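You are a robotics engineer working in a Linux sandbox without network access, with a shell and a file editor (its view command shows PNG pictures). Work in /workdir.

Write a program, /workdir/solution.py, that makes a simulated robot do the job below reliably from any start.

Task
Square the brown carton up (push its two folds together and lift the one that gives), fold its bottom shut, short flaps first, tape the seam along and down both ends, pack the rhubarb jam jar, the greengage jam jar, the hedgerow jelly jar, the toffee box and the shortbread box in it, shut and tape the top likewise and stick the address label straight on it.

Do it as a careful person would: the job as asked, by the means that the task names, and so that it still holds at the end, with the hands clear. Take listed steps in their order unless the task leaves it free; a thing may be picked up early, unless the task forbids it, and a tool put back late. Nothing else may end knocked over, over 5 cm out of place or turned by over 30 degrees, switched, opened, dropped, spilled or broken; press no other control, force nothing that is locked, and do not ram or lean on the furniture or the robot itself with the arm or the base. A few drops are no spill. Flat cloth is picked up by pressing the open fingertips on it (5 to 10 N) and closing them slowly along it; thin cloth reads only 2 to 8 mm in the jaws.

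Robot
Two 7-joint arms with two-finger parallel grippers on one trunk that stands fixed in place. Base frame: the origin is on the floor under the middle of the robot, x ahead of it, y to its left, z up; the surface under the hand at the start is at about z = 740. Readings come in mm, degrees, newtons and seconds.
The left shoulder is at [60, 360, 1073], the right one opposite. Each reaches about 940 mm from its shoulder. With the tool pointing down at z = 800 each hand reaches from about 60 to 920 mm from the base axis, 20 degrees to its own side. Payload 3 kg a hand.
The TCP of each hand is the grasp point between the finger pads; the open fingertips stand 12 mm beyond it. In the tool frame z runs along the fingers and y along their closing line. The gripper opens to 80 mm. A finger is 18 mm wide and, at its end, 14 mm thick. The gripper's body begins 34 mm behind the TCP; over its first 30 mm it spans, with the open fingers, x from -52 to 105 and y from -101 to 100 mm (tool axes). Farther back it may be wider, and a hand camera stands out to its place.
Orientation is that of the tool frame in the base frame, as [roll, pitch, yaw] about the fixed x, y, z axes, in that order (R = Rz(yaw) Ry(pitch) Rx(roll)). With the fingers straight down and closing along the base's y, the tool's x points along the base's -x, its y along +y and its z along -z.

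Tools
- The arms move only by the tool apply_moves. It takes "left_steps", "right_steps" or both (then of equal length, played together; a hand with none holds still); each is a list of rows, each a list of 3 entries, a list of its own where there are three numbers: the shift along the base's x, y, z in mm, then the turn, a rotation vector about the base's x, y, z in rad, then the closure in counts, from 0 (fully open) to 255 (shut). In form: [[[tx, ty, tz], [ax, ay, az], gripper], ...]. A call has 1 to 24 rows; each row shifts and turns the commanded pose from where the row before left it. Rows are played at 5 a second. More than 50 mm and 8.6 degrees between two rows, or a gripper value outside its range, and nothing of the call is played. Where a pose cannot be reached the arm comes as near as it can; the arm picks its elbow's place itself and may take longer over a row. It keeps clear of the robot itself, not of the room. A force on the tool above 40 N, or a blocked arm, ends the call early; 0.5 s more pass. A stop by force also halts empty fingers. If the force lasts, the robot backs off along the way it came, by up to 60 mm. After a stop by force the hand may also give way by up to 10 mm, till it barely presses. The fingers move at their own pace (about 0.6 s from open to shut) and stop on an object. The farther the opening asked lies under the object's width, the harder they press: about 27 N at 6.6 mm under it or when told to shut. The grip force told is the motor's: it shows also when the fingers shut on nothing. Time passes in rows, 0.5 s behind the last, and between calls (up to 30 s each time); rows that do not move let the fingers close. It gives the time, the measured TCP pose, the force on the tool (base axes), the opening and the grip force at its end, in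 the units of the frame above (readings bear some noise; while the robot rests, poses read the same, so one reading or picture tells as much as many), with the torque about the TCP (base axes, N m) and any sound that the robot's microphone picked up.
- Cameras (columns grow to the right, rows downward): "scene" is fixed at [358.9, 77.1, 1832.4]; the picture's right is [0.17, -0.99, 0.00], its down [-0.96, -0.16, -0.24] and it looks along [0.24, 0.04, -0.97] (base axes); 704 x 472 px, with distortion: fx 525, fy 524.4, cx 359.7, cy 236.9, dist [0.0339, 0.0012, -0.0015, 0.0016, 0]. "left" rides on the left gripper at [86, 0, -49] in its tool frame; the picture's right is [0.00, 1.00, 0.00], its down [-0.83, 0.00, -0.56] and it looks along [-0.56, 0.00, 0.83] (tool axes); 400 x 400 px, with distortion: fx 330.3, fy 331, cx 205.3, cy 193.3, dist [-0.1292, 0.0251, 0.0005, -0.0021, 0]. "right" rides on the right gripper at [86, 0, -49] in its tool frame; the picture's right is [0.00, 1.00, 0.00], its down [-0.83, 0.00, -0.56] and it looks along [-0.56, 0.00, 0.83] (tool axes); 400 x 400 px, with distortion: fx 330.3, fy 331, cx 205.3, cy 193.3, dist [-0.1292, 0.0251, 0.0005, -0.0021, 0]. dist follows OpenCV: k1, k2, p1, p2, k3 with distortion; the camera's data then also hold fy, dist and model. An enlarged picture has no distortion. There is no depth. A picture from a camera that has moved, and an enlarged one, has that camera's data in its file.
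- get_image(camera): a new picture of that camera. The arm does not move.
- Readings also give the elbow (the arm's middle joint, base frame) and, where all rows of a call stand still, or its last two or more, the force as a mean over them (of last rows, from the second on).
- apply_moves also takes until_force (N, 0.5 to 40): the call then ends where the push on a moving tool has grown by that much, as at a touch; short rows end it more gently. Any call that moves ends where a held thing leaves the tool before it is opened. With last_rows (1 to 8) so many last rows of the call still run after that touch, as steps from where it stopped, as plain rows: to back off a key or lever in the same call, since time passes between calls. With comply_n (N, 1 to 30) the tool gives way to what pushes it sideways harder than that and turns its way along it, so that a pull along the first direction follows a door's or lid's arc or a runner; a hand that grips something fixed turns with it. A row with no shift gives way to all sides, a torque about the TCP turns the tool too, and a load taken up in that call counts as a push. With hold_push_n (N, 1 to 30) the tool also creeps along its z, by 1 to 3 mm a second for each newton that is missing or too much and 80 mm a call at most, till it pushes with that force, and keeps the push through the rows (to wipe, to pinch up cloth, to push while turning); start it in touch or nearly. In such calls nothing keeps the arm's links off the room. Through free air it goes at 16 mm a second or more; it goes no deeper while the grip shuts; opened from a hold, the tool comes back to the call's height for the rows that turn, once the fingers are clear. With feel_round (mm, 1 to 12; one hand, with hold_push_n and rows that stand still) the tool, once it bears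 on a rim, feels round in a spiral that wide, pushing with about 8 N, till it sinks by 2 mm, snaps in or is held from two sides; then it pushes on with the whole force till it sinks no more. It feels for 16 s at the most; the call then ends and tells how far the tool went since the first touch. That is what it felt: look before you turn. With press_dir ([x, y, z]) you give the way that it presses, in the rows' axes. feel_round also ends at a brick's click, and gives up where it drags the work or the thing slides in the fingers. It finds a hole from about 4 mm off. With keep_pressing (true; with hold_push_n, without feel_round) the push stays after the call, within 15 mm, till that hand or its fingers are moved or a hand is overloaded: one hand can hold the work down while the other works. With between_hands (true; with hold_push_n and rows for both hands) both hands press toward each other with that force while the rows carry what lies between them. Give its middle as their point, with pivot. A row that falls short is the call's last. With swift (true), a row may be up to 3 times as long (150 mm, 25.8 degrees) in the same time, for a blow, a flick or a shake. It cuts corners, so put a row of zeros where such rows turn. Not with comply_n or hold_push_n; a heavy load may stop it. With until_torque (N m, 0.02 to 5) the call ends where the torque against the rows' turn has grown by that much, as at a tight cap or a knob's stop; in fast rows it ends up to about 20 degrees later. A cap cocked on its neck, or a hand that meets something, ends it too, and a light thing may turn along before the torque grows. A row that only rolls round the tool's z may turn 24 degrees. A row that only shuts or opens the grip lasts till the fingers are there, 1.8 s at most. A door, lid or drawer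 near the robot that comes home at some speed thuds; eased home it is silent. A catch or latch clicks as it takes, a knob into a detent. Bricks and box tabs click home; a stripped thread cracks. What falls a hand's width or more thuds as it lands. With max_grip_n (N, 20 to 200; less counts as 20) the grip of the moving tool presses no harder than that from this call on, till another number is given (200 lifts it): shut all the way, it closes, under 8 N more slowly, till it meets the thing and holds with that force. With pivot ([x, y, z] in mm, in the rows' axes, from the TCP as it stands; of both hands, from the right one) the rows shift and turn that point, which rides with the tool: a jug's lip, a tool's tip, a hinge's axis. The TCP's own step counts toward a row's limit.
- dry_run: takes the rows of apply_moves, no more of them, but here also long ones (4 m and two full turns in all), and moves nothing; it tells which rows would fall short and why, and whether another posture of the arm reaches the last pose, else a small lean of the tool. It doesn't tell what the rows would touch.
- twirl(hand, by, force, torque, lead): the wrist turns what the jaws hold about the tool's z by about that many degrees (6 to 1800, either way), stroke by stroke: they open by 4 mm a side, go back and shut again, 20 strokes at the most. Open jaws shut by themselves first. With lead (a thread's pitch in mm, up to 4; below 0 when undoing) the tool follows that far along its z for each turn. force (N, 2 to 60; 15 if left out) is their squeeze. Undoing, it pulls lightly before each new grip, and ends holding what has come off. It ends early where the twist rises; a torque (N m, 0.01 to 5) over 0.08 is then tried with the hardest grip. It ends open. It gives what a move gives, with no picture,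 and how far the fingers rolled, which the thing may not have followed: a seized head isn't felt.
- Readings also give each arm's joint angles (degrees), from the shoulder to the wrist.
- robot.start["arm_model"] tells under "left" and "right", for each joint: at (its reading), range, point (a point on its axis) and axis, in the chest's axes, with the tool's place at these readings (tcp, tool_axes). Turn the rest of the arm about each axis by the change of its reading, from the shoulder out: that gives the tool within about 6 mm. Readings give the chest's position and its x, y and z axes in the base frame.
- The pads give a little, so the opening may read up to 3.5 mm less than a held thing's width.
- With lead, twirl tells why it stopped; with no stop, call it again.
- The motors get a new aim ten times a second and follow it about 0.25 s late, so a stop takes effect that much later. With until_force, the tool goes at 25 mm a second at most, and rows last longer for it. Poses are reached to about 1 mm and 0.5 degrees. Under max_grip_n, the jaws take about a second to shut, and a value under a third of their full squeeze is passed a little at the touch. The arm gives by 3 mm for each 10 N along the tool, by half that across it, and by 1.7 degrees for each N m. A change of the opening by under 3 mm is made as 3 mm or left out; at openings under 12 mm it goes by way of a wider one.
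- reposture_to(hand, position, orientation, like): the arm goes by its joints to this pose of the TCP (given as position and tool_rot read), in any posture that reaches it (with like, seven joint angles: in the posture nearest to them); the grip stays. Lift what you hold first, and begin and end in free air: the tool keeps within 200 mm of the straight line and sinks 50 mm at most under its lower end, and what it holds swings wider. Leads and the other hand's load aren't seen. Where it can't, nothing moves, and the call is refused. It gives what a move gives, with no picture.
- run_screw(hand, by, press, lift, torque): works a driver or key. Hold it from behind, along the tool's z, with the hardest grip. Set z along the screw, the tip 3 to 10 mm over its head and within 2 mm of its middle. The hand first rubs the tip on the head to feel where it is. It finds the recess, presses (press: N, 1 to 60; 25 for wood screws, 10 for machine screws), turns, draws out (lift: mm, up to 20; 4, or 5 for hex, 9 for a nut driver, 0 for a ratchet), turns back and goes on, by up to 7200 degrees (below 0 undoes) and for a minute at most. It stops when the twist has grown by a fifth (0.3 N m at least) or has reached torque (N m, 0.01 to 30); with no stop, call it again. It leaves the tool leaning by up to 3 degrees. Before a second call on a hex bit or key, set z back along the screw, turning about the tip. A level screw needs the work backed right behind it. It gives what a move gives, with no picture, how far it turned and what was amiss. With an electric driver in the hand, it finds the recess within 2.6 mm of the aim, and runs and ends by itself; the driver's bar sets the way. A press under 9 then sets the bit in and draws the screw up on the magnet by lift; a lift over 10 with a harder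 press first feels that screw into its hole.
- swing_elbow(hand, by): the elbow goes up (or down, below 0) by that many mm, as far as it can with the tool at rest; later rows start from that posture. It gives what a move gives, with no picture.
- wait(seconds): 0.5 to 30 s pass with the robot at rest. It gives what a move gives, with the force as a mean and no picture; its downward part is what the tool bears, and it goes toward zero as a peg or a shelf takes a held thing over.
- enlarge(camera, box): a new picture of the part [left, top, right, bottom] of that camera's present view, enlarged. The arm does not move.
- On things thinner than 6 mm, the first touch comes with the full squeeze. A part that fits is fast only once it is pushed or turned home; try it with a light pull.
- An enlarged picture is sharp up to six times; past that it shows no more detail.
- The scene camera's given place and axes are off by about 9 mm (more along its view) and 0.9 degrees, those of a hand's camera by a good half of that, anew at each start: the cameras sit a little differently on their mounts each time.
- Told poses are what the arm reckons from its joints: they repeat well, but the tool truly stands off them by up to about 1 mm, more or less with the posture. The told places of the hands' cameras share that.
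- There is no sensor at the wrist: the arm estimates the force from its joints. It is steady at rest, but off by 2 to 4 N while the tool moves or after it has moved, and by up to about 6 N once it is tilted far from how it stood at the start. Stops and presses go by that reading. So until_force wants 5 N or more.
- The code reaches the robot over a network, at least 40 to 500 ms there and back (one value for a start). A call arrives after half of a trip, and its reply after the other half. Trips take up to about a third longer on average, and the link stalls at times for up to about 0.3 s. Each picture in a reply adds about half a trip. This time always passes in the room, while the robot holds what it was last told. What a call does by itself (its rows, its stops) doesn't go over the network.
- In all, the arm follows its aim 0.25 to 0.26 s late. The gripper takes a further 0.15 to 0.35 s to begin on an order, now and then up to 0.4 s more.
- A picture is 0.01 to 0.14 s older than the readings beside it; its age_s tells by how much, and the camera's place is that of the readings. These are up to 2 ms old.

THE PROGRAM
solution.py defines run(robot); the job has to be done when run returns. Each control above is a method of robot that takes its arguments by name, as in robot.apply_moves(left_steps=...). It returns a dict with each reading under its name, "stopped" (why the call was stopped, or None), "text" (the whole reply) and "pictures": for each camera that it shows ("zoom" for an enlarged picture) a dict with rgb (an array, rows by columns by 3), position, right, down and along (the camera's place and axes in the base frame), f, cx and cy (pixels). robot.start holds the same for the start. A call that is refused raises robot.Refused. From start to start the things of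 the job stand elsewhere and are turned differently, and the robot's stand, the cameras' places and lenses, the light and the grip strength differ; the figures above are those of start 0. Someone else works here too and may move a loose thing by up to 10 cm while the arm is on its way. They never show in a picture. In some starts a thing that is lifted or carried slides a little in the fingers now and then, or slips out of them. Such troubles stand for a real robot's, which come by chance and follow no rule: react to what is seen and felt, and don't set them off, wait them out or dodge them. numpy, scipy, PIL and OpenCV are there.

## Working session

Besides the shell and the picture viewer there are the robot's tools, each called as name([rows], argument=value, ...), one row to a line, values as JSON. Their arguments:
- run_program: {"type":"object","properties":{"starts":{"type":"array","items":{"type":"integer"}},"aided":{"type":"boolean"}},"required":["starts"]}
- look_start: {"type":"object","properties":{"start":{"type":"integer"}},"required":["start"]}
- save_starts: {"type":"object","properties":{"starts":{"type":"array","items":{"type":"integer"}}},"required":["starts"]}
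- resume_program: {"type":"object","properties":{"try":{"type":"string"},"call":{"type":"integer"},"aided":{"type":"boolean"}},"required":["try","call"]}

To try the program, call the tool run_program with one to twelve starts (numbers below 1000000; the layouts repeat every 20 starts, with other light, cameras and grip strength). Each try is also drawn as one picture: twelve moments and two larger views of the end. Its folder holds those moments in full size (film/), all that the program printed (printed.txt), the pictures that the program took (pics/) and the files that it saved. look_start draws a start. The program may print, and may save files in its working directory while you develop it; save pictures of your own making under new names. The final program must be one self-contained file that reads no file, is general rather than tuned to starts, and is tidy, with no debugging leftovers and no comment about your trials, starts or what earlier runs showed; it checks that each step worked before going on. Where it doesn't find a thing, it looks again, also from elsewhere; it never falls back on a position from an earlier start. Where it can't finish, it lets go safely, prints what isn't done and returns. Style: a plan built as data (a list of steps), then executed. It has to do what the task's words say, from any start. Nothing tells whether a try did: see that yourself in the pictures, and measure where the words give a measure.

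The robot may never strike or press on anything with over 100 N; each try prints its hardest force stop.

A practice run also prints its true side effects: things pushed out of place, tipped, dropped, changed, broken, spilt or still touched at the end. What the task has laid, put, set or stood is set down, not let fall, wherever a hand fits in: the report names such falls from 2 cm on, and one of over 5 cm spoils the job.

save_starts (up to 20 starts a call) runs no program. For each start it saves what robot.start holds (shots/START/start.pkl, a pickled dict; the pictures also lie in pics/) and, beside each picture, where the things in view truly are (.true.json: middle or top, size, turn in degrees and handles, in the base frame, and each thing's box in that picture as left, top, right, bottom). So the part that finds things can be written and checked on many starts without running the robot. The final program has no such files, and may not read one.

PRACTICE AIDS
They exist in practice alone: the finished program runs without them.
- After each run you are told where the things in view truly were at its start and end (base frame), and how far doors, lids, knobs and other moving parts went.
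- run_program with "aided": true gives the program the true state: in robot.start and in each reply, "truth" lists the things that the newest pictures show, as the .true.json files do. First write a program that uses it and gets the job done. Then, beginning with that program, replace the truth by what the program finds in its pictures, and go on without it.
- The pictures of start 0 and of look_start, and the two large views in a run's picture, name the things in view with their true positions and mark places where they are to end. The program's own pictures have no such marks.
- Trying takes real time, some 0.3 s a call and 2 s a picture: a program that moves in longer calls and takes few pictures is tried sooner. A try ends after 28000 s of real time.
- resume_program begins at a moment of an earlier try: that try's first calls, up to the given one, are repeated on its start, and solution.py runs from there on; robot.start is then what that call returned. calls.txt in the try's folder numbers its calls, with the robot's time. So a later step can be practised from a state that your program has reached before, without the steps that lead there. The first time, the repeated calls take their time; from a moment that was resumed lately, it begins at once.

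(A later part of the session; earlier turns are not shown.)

```bash
cd /workdir && cat src/60_carton.py
```

```text
# ------------------------------------------------------------------ shaping and turning the carton

CREASE_TIME = 30                            # how long a fold is held so that it takes a set
FOLD_FORCE = 32                             # how hard the flat carton's folds are pushed together
ARM_STIFFNESS = 2.4                         # sideways, in N per mm


def near(a, b, distance, angle):
    return apart(a, b) < distance and abs(wrap(a[2] - b[2], 180)) < angle


def slide_carton(job, attempt):
    """Drag the flat carton under the fingertips of both hands to where both folds can be reached."""
    arms = job.arms

    def pad(side, press):
        return Pose(np.array([0, 125 * side, 23.2 - 1.2 * side - press]), down(-90 * side), OPEN)

    for _ in range(4):
        locate_carton(job, flat_carton())
        job.carton[2] = wrap(job.carton[2], 180)
        if near(job.carton, job.squaring_spot, 10, 3):
            return
        arms.travel(200, job.carton, **{hand: pad(SIDE[hand], -25) for hand in HANDS})
        arms.both(job.carton, pad, [4.5], step=7, rest=2)
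        off_the_gun = job.carton + [0, np.clip(job.squaring_spot[1] - job.carton[1], 0, 25), 0]
        places = [off_the_gun + (job.squaring_spot - off_the_gun) * k for k in span(0, 1, 0.25)]
        arms.move((0, 0, 0), *([at(place, pad(SIDE[hand], 4.5)) for place in places] for hand in HANDS), step=10, sweep=2)
        job.carton = job.squaring_spot.copy()
    raise Trouble("the flat carton does not slide to its spot")


def fence(y, z, lean=0):
    """The left fingertips, spread along the fold, with their inner edge at y, z."""
    R = frame([0, -sin(lean), -cos(lean)], x=Y)
    return Pose([0, y, z] - R @ [-9, 0, 12], R, 55)


def hook(y, z, lean=11):
    """The right hand's outer fingertip at y, z; the inner one rides on top of the carton."""
    R = turn(X, lean) @ down()
    return Pose([0, y, z] - R @ [0, -40, 12], R, OPEN)


def on_folds(side, angle, squeeze):
    """The left hand at the lower left fold, or the right one at the upper right fold, as the walls rise."""
    squeeze -= CARD * sin(angle)
    lean = np.interp(angle, [25, 80], [0, 35])
    if side > 0:
        return fence(115 - squeeze, 1 + 18 * sin(lean), lean)
    return hook(-115 - 160 * cos(angle) + squeeze, 160 * sin(angle) - 1.9)


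def break_open(job, wall):
    """Push the flat carton's two folds together and lift the right one as it gives; returns the walls' angle."""
    arms, angles = job.arms, (2, 3, 4, 6, 8, 10, 13, 16, 20, 25, 30, 36)

    def pinch():
        return (arms.force("left")[1] - arms.force("right")[1]) / 2

    def lifting(side, angle):
        return on_folds(side, angle, depth * np.interp(angle, [10, 16, 30], [1, 0.55, 0.22]))

    arms.travel(200, wall, left=fence(127, 100), right=hook(-287, 100))
    arms.move(wall, [fence(123, 30), fence(123, 3.5)], [hook(-284, 30), hook(-284, 6.2)], step=10, until_force=15)
    arms.move(wall, [fence(123, 1), fence(106, 1)], [hook(-284, 3.7), hook(-266, 3.7)], step=5, rest=3)
    require(pinch() > 10, "the fingers have missed the folds")
    depth = 9 + (FOLD_FORCE - pinch()) / ARM_STIFFNESS
    for _ in range(6):
        arms.both(wall, lifting, (2, 2, *angles), step=10, rest=3)
        if pinch() < 13:
            return angles[-1]
        arms.both(wall, lifting, angles[::-1], step=10)
    raise Trouble("neither fold gives")


def raise_walls(job, wall, angle):
    """With both hands at the folds, bring the short walls up to square and leave the right hand pressing on top."""
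    arms = job.arms
    arms.both(wall, lambda side, angle: on_folds(side, angle, 3), np.linspace(angle, 86, 8), step=10)
    clear = moved(on_folds(1, 86, 3), 10 * Z)
    arms.drive("left", [clear], wall, step=5)
    job.carton = np.array([wall[0], job.squaring_spot[1], wall[2]])
    arms.move(job.carton, [clear], [on_folds(-1, 86, 3)], step=8)
    arms.drive("right", [hook(-OUTER_L - 160 * cos(89), 146)], job.carton, step=4)
    arms.drive("left", [fence(135, 30, 35), fence(175, 140, 35), fence(260, 260)], job.carton)


def overbend(job):
    """Drag the upper wall well past square, let the folds set there and bring it back."""
    def on_top(angle, gap):
        return hook(5 - OUTER_L - 160 * cos(angle), 7 + 160 * sin(angle) + gap, 0)

    arms = job.arms
    arms.drive("right", [on_top(angle, np.interp(angle, [100, 125], [-5, -2])) for angle in span(93, 129, 6)],
               job.carton, step=8, sweep=2)
    arms.wait(CREASE_TIME)
    arms.drive("right", [on_top(angle, -1) for angle in span(129, 80, 7)] + [on_top(80, 15)], job.carton, step=8)


def wall_angle(job):
    """Find the lying carton and tell how far its short walls stand up."""
    return locate_carton(job, *map(lying_tube, (82, 58, 34, 5)))[0]


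def square_up(job, attempt):
    """Open the flat or half collapsed carton and set its folds square."""
    arms, angle = job.arms, 0
    if attempt:
        arms.move(**{hand: [moved(arms.aim[hand], 25 * SIDE[hand] * Y)] for hand in HANDS}, step=6)
        angle = wall_angle(job)
    if angle < 18:
        if attempt:
            job.carton = beside(job.carton, -80)
            slide_carton(job, 0)
        wall = beside(job.carton, 80)
        angle = break_open(job, wall)
    else:
        wall = job.carton
        arms.travel(260, wall, **{hand: moved(on_folds(SIDE[hand], angle, -15), 60 * Z) for hand in HANDS})
        arms.both(wall, lambda side, squeeze: on_folds(side, angle, squeeze), [-15], step=8)
    raise_walls(job, wall, angle)
    overbend(job)
    angle = wall_angle(job)
    require(angle > 76, "the carton does not stay square")
    job.carton = beside(job.carton, -0.7 * HALF_W * cos(angle))


def turn_over(job, sweep, outside, squeeze, opening, offset, leans, reach):
    """Squeeze the carton between the fingertips of both hands, turn it about y and set it down.

    outside is half its size between the hands, offset the height of the touch over the turning
    axis, and reach its extent from that axis: ahead, below and above.
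    """
    arms = job.arms

    def press(side, state):
        angle, half, lift = state
        rolled, lean = turn(Y, angle), np.interp(angle, [0, sweep], leans)
        height = reach[0] * abs(sin(angle)) + max(reach[1] * cos(angle), -reach[2] * cos(angle))
        closing = side * rolled @ X
        R = turn(closing, -lean) @ frame(-side * Y, y=closing)
        touch = Z * (height + lift) + rolled @ [0, side * (half + 9 * abs(sin(lean))), offset]
        return Pose(touch - 12 * R[:, 2], R, opening)

    ready = {hand: Pose(np.array([0, SIDE[hand] * (outside + 80), 320.0]), down(-90 * SIDE[hand]), opening)
             for hand in HANDS}
    arms.travel(320, job.carton, **ready)
    wide, tight = outside + 16, outside - squeeze
    arms.both(job.carton, press, [(0, wide + 10, 130), (0, wide, 20)])
    arms.both(job.carton, press, [(0, wide, 0), (0, tight, 0)], step=5, rest=3)
    arms.both(job.carton, press, [(0, tight, 15)], step=5, rest=1)
    arms.both(job.carton, press, [(angle, tight, 15) for angle in span(15, sweep, 15)])
    arms.both(job.carton, press, [(sweep, tight, 0)], step=5, rest=2)
    arms.both(job.carton, press, [(sweep, outside + 4, 0), (sweep, outside + 6, 20)], step=8)
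    arms.both(job.carton, press, [(sweep, wide, 60), (sweep, wide + 25, 170)])
    arms.move(job.carton, *([opened(ready[hand], OPEN)] for hand in HANDS))


def expect_flaps(job, hinge, angles, complaint, tolerance=20, hands=HANDS):
    """Find the standing carton and check that its flaps stand at about these angles."""
    shape = standing_carton(hinge, angles)

    def match(flap, change):
        solids = shape.solids(*(angles + change * np.eye(4)[flap]))
        return card_coverage(job.views, [world(job.carton, solid) for solid in solids]) - 6 * abs(change)

    def proper():
        changes = [max(span(-120, 120, 5), key=lambda change: match(flap, change)) for flap in range(4)]
        return np.abs(np.minimum(np.add(angles, changes), 90) - angles).max() <= tolerance

    locate_carton(job, shape, hands=hands, proper=proper, complaint=complaint)


def stand_bottom_up(job, attempt):
    """Stand the open tube on its far end, so that the bottom flaps point up."""
    if attempt:
        locate_carton(job, lying_tube(85))
    turn_over(job, 90, OUTER_L, 4.5, 50, 35, (-10, 0), (TUBE, OUTER_W, OUTER_W))
    job.carton[2] += 90
    expect_flaps(job, BOTTOM_UP, (0, 0, 0, 0), "the carton does not stand open on its end")


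def on_flap(out, half, hinge, angle, reach, face=1):
    """A point on a flap's outer (1) or inner (-1) face, and the normal of that face."""
    normal = face * (out * cos(angle) + Z * sin(angle))
    return out * half + Z * hinge + reach * (Z * cos(angle) - out * sin(angle)) + normal * CARD / 2, normal


def flap_pose(out, half, hinge, angle, reach, lean, face=1, shift=0):
    """Both fingertips on a flap, spread along its hinge, the hand leaning outward."""
    point, normal = on_flap(out, half, hinge, angle, reach, face)
    along = np.cross(Z, out)
    R = turn(along, lean) @ frame(-Z, x=out)
    return Pose(point + along * shift + normal * 9 * abs(normal @ R[:, 0]) - 12 * R[:, 2], R, OPEN)


def fold_short_bottom_flaps(job, attempt):
    """Both hands bend the short flaps far in at once, so that the light carton stays put."""
    arms = job.arms

    def pushing(side, angle):
        R = turn(Y, 10 * side) @ down(-90)
        point = on_flap(side * X, HALF_L, BOTTOM_UP - SHORT_DROP, angle, 48)[0] - 30 * Y
        return Pose(point - R @ [0, -54 * side, 12], R, OPEN)

    arms.travel(330, job.carton, **{hand: moved(pushing(SIDE[hand], -15), 70 * Z) for hand in HANDS})
    arms.both(job.carton, pushing, [-15, *span(0, 130, 13)], step=10)
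    arms.wait(CREASE_TIME)
    arms.both(job.carton, pushing, [110, 90, 70, 50], step=10)
    expect_flaps(job, BOTTOM_UP, (85, 85, 0, 0), "the short bottom flaps do not stay folded")


def swing_carton(job, attempt):
    """Take the carton by one long flap and slide it round till the seam runs away from the robot."""
    arms = job.arms
    pinch = Pose(np.array([0, -HALF_W, BOTTOM_UP + 66]), down(-180), 40)
    arms.travel(360, left=at(job.carton, moved(pinch, 60 * Z)), right=aside("right"))
    arms.drive("left", [pinch], job.carton, until_force=10)
    require(arms.grip("left", SHUT) < 8, "the flap is not between the fingers")
    places = [job.carton + (job.taping_spot - job.carton) * k for k in span(0, 1, 1 / 8)]
    arms.drive("left", [at(place, opened(pinch, SHUT)) for place in places], step=15, sweep=4)
    arms.grip("left", 40)
    job.carton = job.taping_spot.copy()
    expect_flaps(job, BOTTOM_UP, (85, 85, 0, 0), "the flaps have sprung open")
    require(near(job.carton, job.taping_spot, 12, 5), "the carton is not on its spot")


def astride(height, x=-85, opening=50):
    """The left fingertips on both long flaps, one on either side of the seam, the camera toward the nearer end."""
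    return Pose(np.array([x, 0, height + 12.0]), down(0 if x < 0 else -180), opening)


def hold_shut(job, hinge, step):
    """Press the left hand astride the seam, or press again where it already stands."""
    arms = job.arms
    job.anchor = job.anchor or at(job.carton, astride(hinge - 5.5))
    arms.drive("left", [job.anchor], step=step, rest=2)
    require(arms.force("left")[2] > 5 and arms.measured("left").p[2] < hinge + 22, "the long flaps do not lie shut")


def fold_long_bottom_flaps(job, attempt):
    """Crease both long flaps down over the short ones and keep them shut with the left hand."""
    arms = job.arms

    def pushing(side, angle):
        return flap_pose(side * Y, HALF_W, BOTTOM_UP, angle, 58, 27)

    arms.travel(340, job.carton, **{hand: moved(pushing(SIDE[hand], -20), 70 * Z) for hand in HANDS})
    arms.both(job.carton, pushing, [-20, *span(0, 88, 15)], step=10)
    arms.wait(CREASE_TIME)
    arms.both(job.carton, pushing, [70, 50, 30], step=10)
    arms.move(job.carton, [moved(pushing(1, 30), [0, 30, 70])], [moved(pushing(-1, 30), [0, -60, 70])])
    arms.travel(BOTTOM_UP + 110, job.carton, left=astride(BOTTOM_UP + 65),
                right=Pose(np.array([0, -300, 330.0]), down(70), OPEN))
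    hold_shut(job, BOTTOM_UP, 6)


def turn_upright(job, attempt):
    turn_over(job, 180, OUTER_W, 6.5, OPEN, -28, (-12, 12), (OUTER_L, TUBE, 53))
    expect_flaps(job, UPRIGHT, (0, 0, 0, 0), "the carton does not stand upright and open")


def spread_flaps(job, attempt):
    """Bend all four top flaps outward, two opposite ones at a time, to make room for the hand."""
    arms = job.arms

    def long(side, angle):
        return flap_pose(side * Y, HALF_W, UPRIGHT, angle, 60, np.interp(-angle, [90, 141], [8, 15]), face=-1)

    def short(side, angle):
        return flap_pose(side * X, HALF_L, UPRIGHT - SHORT_DROP, angle, 60, 3 if side > 0 else 8, face=-1)

    arms.travel(260, job.carton, **{hand: moved(long(SIDE[hand], 12), 60 * Z) for hand in HANDS})
    arms.both(job.carton, long, [12, *span(0, -141, 14)], step=12)
    arms.wait(CREASE_TIME)
    arms.both(job.carton, long, [-120, -100, -80, -60], step=12)
    arms.travel(280, job.carton, left=Pose(np.array([135, 140, 280.0]), down(-135), OPEN),
                right=Pose(np.array([-115, -140, 280.0]), down(45), OPEN))
    arms.move(job.carton, *([moved(short(SIDE[hand], 15), 110 * Z), moved(short(SIDE[hand], 15), 30 * Z)]
                            for hand in HANDS))
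    arms.both(job.carton, short, [*span(15, -60, 15), -40, -20, 0], step=12)
    arms.travel(280, job.carton, left=Pose(np.array([70, 200, 300.0]), down(-100), OPEN),
                right=Pose(np.array([-90, -200, 300.0]), down(45), OPEN))
    expect_flaps(job, UPRIGHT, SPREAD_FLAPS, "the top flaps do not stay spread", 15)
    arms.reposture("right", aside("right"))


def fold_short_top_flaps(job, attempt):
    """The left hand hooks each short flap in; the weight of the goods keeps the carton in place."""
    arms = job.arms
    expect_flaps(job, UPRIGHT, SPREAD_FLAPS, "the top flaps are not as they were left", 25)
    for out in (X, -X):
        def hooking(angle):
            point = on_flap(out, HALF_L, UPRIGHT - SHORT_DROP, angle, np.interp(angle, [0, 60, 108], [68, 58, 42]))[0]
            return Pose(point - out * np.interp(angle, [85, 95], [40, 54]) + 12 * Z, down(-90), OPEN)

        arms.travel(240, job.carton, left=moved(hooking(-44), 50 * Z), right=Pose(np.array([-60, -330, 300.0]), down(80), OPEN))
        arms.drive("left", [hooking(angle) for angle in (-44, *span(-30, 90, 15), 100, 110)], job.carton, step=12)
        arms.wait(CREASE_TIME)
        arms.drive("left", [hooking(angle) for angle in (90, 70, 50)], job.carton, step=20)
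    expect_flaps(job, UPRIGHT, (65, 65, -84, -84), "the short top flaps do not stay folded")


def fold_long_top_flaps(job, attempt):
    """Fold the right flap over the held short ones, then the left flap, and keep both shut with the left hand."""
    arms, carton = job.arms, job.carton

    def lifting(side, angle):
        lean = np.interp(angle, [-80, -20], [45, 30] if side > 0 else [40, 50])
        return flap_pose(side * Y, HALF_W, UPRIGHT, angle, np.interp(angle, [-60, 0], [68, 58]), lean, shift=-40 * side)

    def under(side):
        start = lifting(side, -99)
        return [moved(start, [0, 28 * side, 110]), moved(start, [0, 28 * side, 0]), start]

    def closing(angle):
        point = on_flap(Y, HALF_W, UPRIGHT, angle, np.interp(angle, [45, 90], [55, 42]))[0]
        return Pose(point + [-85, -40, 12], down(), OPEN)

    hold = Pose(np.array([0, 45, UPRIGHT + 7.5]), down(-90), OPEN)
    arms.travel(240, carton, left=moved(hold, 50 * Z), right=under(-1)[0])
    arms.move(carton, [hold], under(-1)[1:2], step=10, rest=2)
    arms.drive("right", [lifting(-1, angle) for angle in (-99, *span(-90, 60, 15))], carton, step=12)
    arms.move(carton, [moved(hold, [0, 20, 64]), *under(1)], [lifting(-1, angle) for angle in (60, 75, 94)], step=20)
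    arms.drive("left", [lifting(1, angle) for angle in span(-90, 90, 15)], carton, step=12)
    arms.drive("left", [*(lifting(1, angle) for angle in (60, 30, 0)), moved(lifting(1, 0), [0, 60, 40]),
                        moved(closing(0), [0, 100, 45]), moved(closing(0), 45 * Z), closing(0)], carton, step=20)
    arms.drive("left", [closing(angle) for angle in span(0, 90, 15)], carton, step=10, rest=2)
    arms.grip("left", 50)
    hold_shut(job, UPRIGHT, 3)
    arms.drive("right", [moved(lifting(-1, 90), [0, -30, 80]), Pose(np.array([-30, -300, 310.0]), down(90), OPEN)], carton)
```

```bash
cd /workdir && cat src/9_dev.py; cat tools/sm.sh tools/lg.sh; ls runs | tail -30; for r in runs/06[1-9]* runs/07*; do echo -n "$r: "; grep -h -o "grip[^ ]* [0-9. /]*" $r/log.txt 2>/dev/null | head -0; ls $r | tr '\n' ' ' | cut -c1-100; echo; done | tail -5; sed -n 1,12p runs/071_start50/log.txt | cut -c1-250
```

```text
import pickle, os, sys, traceback, copy, time
np.set_printoptions(precision=1, suppress=True, linewidth=200)
OPT = dict(a.split('=') for a in DEV_ARGS if '=' in a)
LOG = open('log.txt', 'w', buffering=1)
def log(*a): LOG.write(" ".join(map(str, a)) + "\n")
def f0(v): return ','.join(f'{x:.0f}' for x in v)
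class Spy:
    def __init__(s, robot, n):
        s._r = robot; s.n = n; s.start = robot.start; s.Refused = robot.Refused; s.T = {}; s.seen = {}; s.note(robot.start); s.step = ''
    def note(s, r):
        s.now = {t['name'].replace('brown carton ', ''): t for t in r.get('truth') or []}
        for k, t in s.now.items():
            if 'centre' in t and 'now' not in t and k != 'brown carton' and k in s.T and min(r.get(h + '_grasp_force', 0) * -1 for h in HANDS) > -8 and np.linalg.norm(np.subtract(t['centre'], s.T[k]['centre'])) > 6: log('   moved', k, f0(s.T[k]['centre']), '->', f0(t['centre']), 't%.0f' % t['tilt'], 'seen', s.seen[k])
        s.T.update(s.now)
        for k in s.now: s.seen[k] = s.n
    def state(s):
        ab = {'back': 'B', 'front': 'F', 'left': 'L', 'right': 'R', 'bottom': 'b', 'top': 't', 'flap': '', 'wall': 'w'}
        c = s.now.get('brown carton')
        return (f"({f0(c['centre'])} y{c['yaw']:.1f} t{c['tilt']:.0f}) " if c else '') + ' '.join(f"{''.join(ab.get(w, w) for w in n.split())}{v['now']:.0f}" for n, v in sorted(s.now.items()) if 'now' in v and abs(v['now']) > 2)
    def __getattr__(s, name):
        def call(**kw):
            s.n += 1
            try: r = getattr(s._r, name)(**kw)
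            except s._r.Refused as e:
                log(s.n, name, 'REFUSED', e); raise
            s.note(r)
            if 'left_position' in r and name != 'get_image':
                fr = [f for f in traceback.extract_stack()[:-1] if f.name not in ('call', 'play', 'move', 'drive', 'both', 'grip', 'travel', 'reposture', 'wait', 'roll')][-1]
                o = f'{s.n} {fr.name}:{fr.lineno} {name[:4]}'
                for h in HANDS:
                    if h + '_steps' in kw or kw.get('hand') == h:
                        o += f" |{h[0]} {f0(r[h + '_position'] - TABLE)} F{f0(r[h + '_ft_force'])} w{r[h + '_grip_width']:.0f} q{f0(r[h + '_joint angles'])}"
                        if r[h + '_grasp_force'] > 8:
                            R = Rotation.from_euler('xyz', r[h + '_tool_rot'], True).as_matrix()
                            for k, t in ((k, t) for k, t in s.now.items() if 'centre' in t):
                                d = (np.array(t['centre']) - r[h + '_position']) @ R
                                if 'now' not in t and k != 'brown carton' and np.linalg.norm(d) < 62: o += f" <{k[:4]} {f0(d)} t{t['tilt']:.0f}>"
                log(o, s.state(), [l for l in r['text'].splitlines() if not l.startswith(('left_', 'right_', 'chest', 'truth', 'clock', 'pictures', 'stopped', 'left joints', 'right joints'))] or '', r['stopped'] or '')
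            return r
        return call
_look = Arms.look
def look(self, hand):
    v = _look(self, hand); spy = self.robot; os.makedirs('views', exist_ok=True)
    pickle.dump((hand, self.reading['pictures'][hand], tuple(self.measured(hand)), self.gains[hand], dict(self.mount_error), dict(spy.T), dict(spy.seen), spy.step), open(f'views/{spy.n:03d}.pkl', 'wb'))
    return v
Arms.look = look
_fit = fit
def fit(views, shape, guess, *a, **k):
    v, q = _fit(views, shape, guess, *a, **k); log('   fit', shape.colour, np.array(guess), '->', v, (q * 100).round().astype(int)); return v, q
_loc = locate_carton
def locate_carton(job, *shapes, hands=HANDS, proper=None, complaint='the carton is not as it should be'):
    extras = shapes[0].extras
    def spy():
        if not proper: return True
        def prof(f, e, a):
            if e == 'return' and f.f_code.co_name == 'proper': log('   flaps', extras, np.array(f.f_locals['changes']))
        sys.setprofile(prof)
        try: return proper()
        finally: sys.setprofile(None)
    return _loc(job, *shapes, hands=hands, proper=spy, complaint=complaint)
_req = require
def require(c, complaint):
    fr = sys._getframe(1)
    if fr.f_code.co_name == 'check_tape': log('   tape', (fr.f_locals['contrast'] * 100).round().astype(int))
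    _req(c, complaint)
_perform, _Job, _run = perform, Job, run
def perform(job, step, attempt):
    spy = job.arms.robot; i = [s.name + str(s.arguments) for s in ALL].index(step.name + str(step.arguments))
    if i >= int(OPT.get('until', 99)): raise StopIteration
    state = {k: v for k, v in job.__dict__.items() if k not in ('arms', 'views')}
    state['anchor'] = job.anchor and tuple(job.anchor); state['held'] = job.held and (job.held[0], tuple(job.held[1]), job.held[2])
    if not attempt: pickle.dump((spy.n, state, dict(aim={h: tuple(p) for h, p in job.arms.aim.items()}, gains=job.arms.gains, mount_error=job.arms.mount_error)), open(f'state{i}.pkl', 'wb'))
    spy.step = i; log(f'== {i} {step.name} @{spy.n} t={job.arms.reading["clock"]:.0f}', 'AGAIN' if attempt else '')
    ok = _perform(job, step, attempt)
    log('   est', job.carton, 'goods', {k[:4]: (v[:2] - spy.T[k]['centre'][:2]).round().tolist() for k, v in job.goods.items() if k in spy.T})
    return ok
ALL = list(PLAN)
def Job(robot):
    first, n = 0, 0
    if 'from' in OPT:
        src, first = OPT['from'].split(':'); first = int(first)
        n, state, armstate = pickle.load(open(f'/workdir/runs/{src}/state{first}.pkl', 'rb'))
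    job = _Job(Spy(robot, n))
    if 'from' in OPT:
        job.__dict__.update(state); aim = armstate.pop('aim'); job.arms.__dict__.update(armstate); job.arms.aim = {h: Pose(*p) for h, p in aim.items()}
        job.anchor = job.anchor and Pose(*job.anchor); job.held = job.held and Held(job.held[0], Pose(*job.held[1]), job.held[2])
    PLAN[:] = [s._replace(tries=min(s.tries, int(OPT.get('tries', 99)))) if s.tries <= 3 else s for s in ALL[first:]]
    return job
_print = print
def print(s): log('!!', s); _print(s[:110])
def run(robot):
    try: _run(robot)
    except StopIteration: _print('stopped')
    except Exception: _print(traceback.format_exc()[-600:])
#!/bin/bash
# summary of runs
for d in /workdir/runs/$1*; do echo "$(basename $d): $(tail -n 400 $d/log.txt | grep '^==' | tail -1)"; grep -E "^==|^!!|snap|thud|crack" $d/log.txt | awk '/^==/{s=$2;next} /^!!/{print "  ["s"]",substr($0,4,90);next} {match($0,/heard[^]]*/); h=substr($0,RSTART+7,RLENGTH-8); if(!(h=="snap" && $2~/tape_seam/)) print "  ["s"]",$1,$2,h}'; done
#!/bin/bash
# lg.sh RUN FROMSTEP [TOSTEP] [width]
awk -v a="$2" -v b="${3:-99}" '/^== /{on=($2>=a && $2<=b)} on' /workdir/runs/$1*/log.txt | grep -v locate_carton | uniq | sed -E "$([ -z "$Q" ] && echo 's/ q[-0-9,]+//g;') s/ appl//; s/ [BLR]w(8[5-9]|9[0-5])//g; s/ [BFLR]b(89|90|91)//g; s/ goods .*//; s/fold_//; s/_flaps//; s/ +/ /g" | cut -c1-${4:-190}
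060_start5
061_start0
061_start1
061_start4
061_start5
062_start0
063_start45
063_start48
063_start57
063_start59
064_start45
065_start45
066_start45
067_start45
068_start0
069_start42
069_start49
069_start53
069_start57
070_start49
070_start53
071_start41
071_start43
071_start46
071_start47
071_start50
071_start51
071_start52
071_start54
072_start50

runs/071_start54: calls.txt film film.png log.txt pics printed.txt solution.py state0.pkl state1.pkl state10.pkl state

runs/072_start50: calls.txt film film.png log.txt pics printed.txt solution.py state11.pkl views 

== 0 survey the table @0 t=0 
1 overlook:651 appl |l 422,250,583 F-0,2,-0 w80 q7,-14,6,94,6,120,14 |r 423,-251,584 F-0,2,-2 w80 q12,-14,1,94,6,120,15 (615,-17,742 y-99.0 t0)   
4 overlook:651 appl |l 522,251,534 F-0,1,-2 w80 q6,-12,6,101,2,95,12 |r 522,-251,534 F1,0,-0 w80 q11,-11,2,100,1,95,12   
   est [ 605.3 -103.   -10. ] goods {}
== 1 calibrate the cameras @6 t=6 
7 calibrate:671 repo |l 450,450,410 F-1,0,1 w80 q-15,-29,1,136,1,73,-14 (615,-17,742 y-99.0 t0)   
8 calibrate:671 repo |r 450,-450,410 F0,1,0 w80 q-15,-29,2,136,1,73,-14 (615,-17,742 y-99.0 t0)   
9 calibrate:675 appl |l 544,-104,315 F0,1,-1 w80 q19,34,31,76,-6,85,48 (615,-17,742 y-99.0 t0) Bw178  
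11 calibrate:675 appl |l 604,-24,319 F-2,0,-0 w80 q8,32,40,81,-29,84,-39 Bw178  
13 calibrate:675 appl |l 605,-102,330 F-1,-0,-1 w80 q14,31,27,82,12,66,96 (615,-17,742 y-99.0 t0) Bw178  
14 calibrate:675 appl |l 604,-106,304 F-0,1,-0 w80 q14,30,26,87,14,59,100 (615,-17,742 y-99.0 t0) Bw178  
16 calibrate:677 appl |l 451,450,410 F-1,-1,0 w80 q-12,-28,-0,135,-1,73,-12   
```

```bash
cd /workdir && sed -n 150,153p runs/071_start50/calls.txt | cut -c1-300; tools/lg.sh 071_start50 11 11 230 | head -60; echo; tools/lg.sh 071_start51 11 11 230 | head -50
```

```text
150 360.5 s apply_moves
151 361.9 s apply_moves
152 364.3 s reposture_to
153 365.2 s apply_moves
== 11 tape the bottom @177 t=445 
178 hold_shut:1218 |l 456,82,196 F-3,-2,18 w49 (541,164,871 y180.0 t90) 
 fit card [540.6 82.4 -0.2 90. 90. 90. 90. ] -> [539.9 82.2 -0.9 77.5 126. 90.1 89.6] [67 60]
 flaps (90, 90, 90, 90) [0. 0. 0. 0.]
186 take_gun:1363 |r 558,-384,178 F-0,-1,1 w80 (542,164,871 y180.0 t90) 
 fit red [ 603. -372. 0.] -> [ 595.5 -367.5 0.7] [73]
188 grip_handle:1339 |r 559,-385,74 F-1,-0,1 w80 (542,164,871 y180.0 t90) 
189 grip_handle:1340 |r 559,-385,29 F-0,-0,1 w80 (542,164,871 y180.0 t90) 
190 grip_handle:1341 |r 560,-385,29 F0,-0,1 w22 <red -41,18,0 t0> (542,164,871 y180.0 t90) 
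191 carry_gun:1377 |r 605,-285,313 F-1,-3,-4 w22 <red -39,17,13 t97> (542,164,871 y180.0 t90) 
192 carry_gun:1377 |r 734,78,304 F1,-3,-2 w22 <red -39,16,14 t107> (542,163,871 y180.0 t90) 
193 bear_on:1408 |r 726,78,304 F0,-3,-3 w22 <red -39,17,14 t107> (542,163,871 y180.0 t90) 
194 bear_on:1408 |r 722,78,305 F-1,-3,-4 w22 <red -39,17,13 t107> (542,163,871 y180.0 t90) 
195 bear_on:1408 |r 718,79,304 F1,-3,-3 w22 <red -39,16,13 t107> (542,163,871 y180.0 t90) 
196 bear_on:1408 |r 715,78,305 F4,-3,-3 w22 <red -39,17,13 t107> (542,163,871 y180.0 t90) 
197 bear_on:1413 |r 712,78,307 F4,-2,-4 w22 <red -39,18,13 t107> (542,163,871 y-180.0 t90) 
198 tape_seam:1423 |r 713,78,352 F1,-2,-5 w22 <red -39,18,13 t107> (542,163,871 y-180.0 t90) 
199 tape_seam:1424 |r 684,79,377 F-1,-3,-4 w22 <red -40,17,13 t107> (542,163,871 y-180.0 t90) 
200 bear_on:1408 |r 683,79,378 F-0,-3,-4 w22 <red -40,17,13 t107> (542,163,871 y-180.0 t90) 
201 bear_on:1408 |r 683,79,375 F-1,-3,0 w22 <red -40,17,13 t107> (542,163,871 y-180.0 t90) 
202 bear_on:1408 |r 683,79,375 F-0,-4,8 w22 <red -40,17,13 t108> (542,163,871 y-180.0 t90) 
203 bear_on:1413 |r 685,79,374 F-2,-4,10 w22 <red -40,17,13 t108> (542,164,871 y-180.0 t90) 
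204 tape_seam:1426 |r 616,81,373 F2,-3,7 w22 <red -39,17,14 t110> (542,164,871 y-180.0 t90) 
!! tape the bottom: the tape does not unroll
205 withdraw_gun:1461 |r 641,80,379 F-2,-2,-4 w22 <red -40,16,14 t109> (542,164,871 y-180.0 t90) 
206 withdraw_gun:1465 |r 641,-149,418 F-1,-1,-3 w22 <red -39,16,14 t109> (542,163,871 y-180.0 t90) 
207 free_hand:1607 |r 641,-149,418 F-1,-2,-2 w22 <red -39,17,14 t109> (542,163,871 y-180.0 t90) 
208 free_hand:1608 repo |r 558,-384,300 F0,1,-5 w22 <red -40,17,14 t19> (542,163,871 y-180.0 t90) 
209 free_hand:1610 |r 558,-384,70 F-1,-0,-0 w22 <red -41,18,10 t12> (542,163,871 y-180.0 t90) 
210 set_down:581 |r 558,-384,30 F-0,-1,1 w22 <red -42,18,2 t0> (542,163,871 y-180.0 t90) 
211 free_hand:1613 |r 558,-385,30 F-1,-0,1 w80 (542,163,871 y-180.0 t90) 
212 free_hand:1614 |r 558,-385,200 F0,-0,-1 w80 (542,163,871 y-180.0 t90) 
 est [539.9 82.2 -0.9]
== 11 tape the bottom @212 t=516 AGAIN
213 hold_shut:1218 |l 457,81,196 F-2,-2,18 w49 (542,163,871 y-180.0 t90) 
 fit card [539.9 82.2 -0.9 90. 90. 90. 90. ] -> [540.1 81.9 -0.5 71.3 112.2 89.5 89.3] [62 58]
 flaps (90, 90, 90, 90) [0. 0. 0. 0.]
221 take_gun:1363 |r 558,-385,179 F0,0,1 w80 (542,163,871 y-180.0 t90) 
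 fit red [ 598.5 -370.5 -5.3] -> [ 598.2 -367.9 0.9] [73]
223 grip_handle:1339 |r 561,-386,74 F-1,-1,-0 w80 (542,163,871 y-180.0 t90) 
224 grip_handle:1340 |r 562,-385,28 F-0,-1,2 w80 (542,163,871 y-180.0 t90) 
225 grip_handle:1341 |r 561,-385,29 F0,-1,2 w22 <red -39,17,-0 t0> (542,163,871 y-180.0 t90) 
226 carry_gun:1377 |r 607,-285,313 F-2,-3,-3 w22 <red -39,17,4 t92> (542,163,871 y-180.0 t90) 
227 carry_gun:1377 |r 732,80,305 F-2,-4,-3 w22 <red -40,17,4 t95> (542,164,871 y-180.0 t90) 
228 bear_on:1408 |r 725,80,304 F-1,-4,-4 w22 <red -40,16,4 t95> (542,164,871 y-180.0 t90) 
229 bear_on:1408 |r 721,80,304 F-0,-3,-3 w22 <red -40,17,3 t95> (542,164,871 y-180.0 t90) 
230 bear_on:1408 |r 718,80,304 F3,-3,-3 w22 <red -40,17,4 t95> (542,164,871 y-180.0 t90) 
231 bear_on:1413 |r 712,79,306 F4,-3,-4 w22 <red -39,18,3 t95> (542,164,871 y-180.0 t90) 
232 tape_seam:1423 |r 713,79,351 F2,-3,-4 w22 <red -39,18,4 t95> (542,164,871 y-180.0 t90) 
233 tape_seam:1424 |r 685,80,378 F1,-4,-1 w22 <red -40,17,4 t95> (542,163,871 y-180.0 t90) 
234 bear_on:1408 |r 683,80,378 F1,-4,-2 w22 <red -40,17,4 t95> (542,163,871 y-180.0 t90) 
235 bear_on:1408 |r 683,80,377 F2,-4,5 w22 <red -40,17,3 t95> (542,163,871 y-180.0 t90) ['heard: rip'] 
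236 bear_on:1413 |r 684,80,377 F-0,-3,9 w22 <red -40,17,3 t95> (542,163,871 y-180.0 t90) 
237 tape_seam:1426 |r 617,80,377 F2,-2,10 w22 <red -40,17,4 t95> (542,163,871 y-180.0 t90) ['heard: rip, rip'] 
238 tape_seam:1430 |l 525,180,238 F-1,-1,-0 w80 (542,164,871 y-180.0 t90) 
239 tape_seam:1430 |l 540,154,202 F-1,-1,-0 w80 (542,164,871 y-180.0 t90) 
240 tape_seam:1433 |l 542,155,198 F-0,-1,22 w80 (542,164,871 y-180.0 t90) 
241 tape_seam:1435 |r 433,84,363 F0,-2,12 w23 <red -38,19,3 t94> (542,166,871 y-180.0 t90) Ft2 ['heard: rip, rip, rip'] 
242 tape_seam:1435 |r 286,85,305 F-1,-2,1 w22 <red -39,18,3 t92> (542,166,871 y-180.0 t90) Ft2 ['heard: rip, rip, rip'] 
243 tape_seam:1436 |r 236,86,252 F-1,-3,-2 w22 <red -39,17,3 t91> (542,166,871 y-180.0 t90) Ft2 ['heard: rip'] 

== 11 tape the bottom @165 t=442 
166 hold_shut:1218 |l 457,108,196 F-1,-0,16 w49 (545,190,871 y180.0 t90) 
 fit card [540.7 108.6 -0.3 90. 90. 90. 90. ] -> [541.3 108.6 -0.7 79.7 103. 89.2 90. ] [62 57]
 flaps (90, 90, 90, 90) [0. 0. 0. 0.]
174 take_gun:1363 |r 579,-250,179 F0,-1,-0 w80 (545,190,871 y180.0 t90) 
 fit red [ 617. -227. 0.] -> [ 616.2 -225.8 4.6] [68]
176 grip_handle:1339 |r 580,-245,75 F-2,-2,-0 w80 (545,190,871 y180.0 t90) 
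177 grip_handle:1340 |r 580,-244,28 F-2,-2,0 w80 (545,190,871 y180.0 t90) 
178 grip_handle:1341 |r 580,-244,29 F-4,-2,3 w22 <red -41,17,-0 t0> (545,190,871 y180.0 t90) 
179 carry_gun:1377 |r 619,-182,314 F-0,-4,-6 w22 <red -40,17,-1 t90> (545,190,871 y180.0 t90) 
180 carry_gun:1377 |r 734,106,304 F1,-2,-5 w22 <red -41,18,-1 t90> (545,190,871 y180.0 t90) 
181 bear_on:1408 |r 726,107,304 F2,-2,-5 w22 <red -41,18,-2 t90> (545,190,871 y180.0 t90) 
182 bear_on:1408 |r 722,107,304 F2,-2,-5 w22 <red -41,18,-1 t90> (545,190,871 y180.0 t90) 
183 bear_on:1408 |r 718,106,305 F4,-2,-5 w22 <red -41,17,-1 t90> (545,190,871 y180.0 t90) 
184 bear_on:1413 |r 714,106,307 F7,-2,-5 w22 <red -41,18,-1 t90> (545,190,871 y180.0 t90) 
185 tape_seam:1423 |r 715,106,352 F4,-5,-4 w22 <red -40,19,-1 t90> (545,190,871 y180.0 t90) ['heard: rip, rip'] 
186 tape_seam:1424 |r 686,107,378 F0,-3,1 w22 <red -41,18,-1 t90> (545,190,871 y180.0 t90) ['heard: rip'] 
187 bear_on:1408 |r 684,106,378 F-1,-3,-4 w22 <red -41,18,-1 t90> (545,190,871 y180.0 t90) 
188 bear_on:1408 |r 684,106,378 F0,-4,3 w22 <red -41,18,-1 t90> (545,190,871 y180.0 t90) 
189 bear_on:1413 |r 686,107,377 F0,-4,8 w22 <red -41,18,-1 t90> (545,190,871 y180.0 t90) 
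190 tape_seam:1426 |r 618,108,378 F3,-3,7 w22 <red -41,18,-1 t90> (545,190,871 y180.0 t90) ['heard: rip, rip'] 
191 tape_seam:1430 |l 528,206,239 F0,-1,0 w80 (545,190,871 y180.0 t90) 
192 tape_seam:1430 |l 542,180,202 F0,-2,1 w80 (545,190,871 y180.0 t90) 
193 tape_seam:1433 |l 543,180,198 F1,-2,14 w80 (545,190,871 y180.0 t90) 
194 tape_seam:1435 |r 435,111,365 F3,-3,13 w22 <red -40,18,-1 t90> (545,190,871 y180.0 t90) ['heard: rip, rip, rip'] 
195 tape_seam:1435 |r 287,113,306 F-0,-2,0 w22 <red -41,18,-1 t90> (545,190,871 y180.0 t90) ['heard: rip, rip, rip'] 
196 tape_seam:1436 |r 237,112,252 F-0,-2,-3 w22 <red -40,17,-1 t90> (545,190,871 y180.0 t90) 
197 tape_seam:1438 |l 611,107,201 F-1,-2,1 w70 (545,190,871 y180.0 t90) 
198 tape_seam:1439 |l 612,106,196 F-6,-1,17 w70 (545,189,872 y180.0 t90) 
199 bear_on:1408 |r 236,112,252 F-1,-2,-4 w22 <red -41,17,-1 t90> (545,189,872 y180.0 t90) 
200 bear_on:1408 |r 241,113,252 F0,-4,-4 w22 <red -40,17,-1 t90> (545,189,872 y180.0 t90) 
201 bear_on:1408 |r 245,112,252 F0,-2,-5 w22 <red -40,17,-1 t90> (545,189,872 y180.0 t90) 
202 bear_on:1408 |r 247,112,253 F-4,-3,-5 w22 <red -41,17,-0 t90> (546,189,872 y180.0 t90) ['heard: rip'] 
203 bear_on:1413 |r 249,112,256 F-5,-3,-6 w22 <red -40,17,-0 t90> (547,189,873 y180.0 t90) 
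204 tape_seam:1441 |r 253,112,224 F-6,-3,-4 w22 <red -41,17,-1 t90> (547,189,871 y-180.0 t90) ['heard: rip'] 
205 tape_seam:1445 |r 322,110,290 F-6,-2,-6 w22 <red -41,16,-1 t90> (547,189,871 y-180.0 t90) ['heard: snap'] 
206 tape_seam:1451 |r 280,112,286 F-2,-3,-4 w22 <red -41,17,-1 t90> (547,189,871 y-180.0 t90) 
207 tape_seam:1452 |r 261,112,425 F-2,-2,-5 w22 <red -41,18,-1 t90> (547,189,871 y-180.0 t90) 
208 tape_seam:1453 |l 545,367,345 F0,-3,-1 w80 (546,189,871 y-180.0 t90) 
 est [541.3 108.6 -0.7]
```

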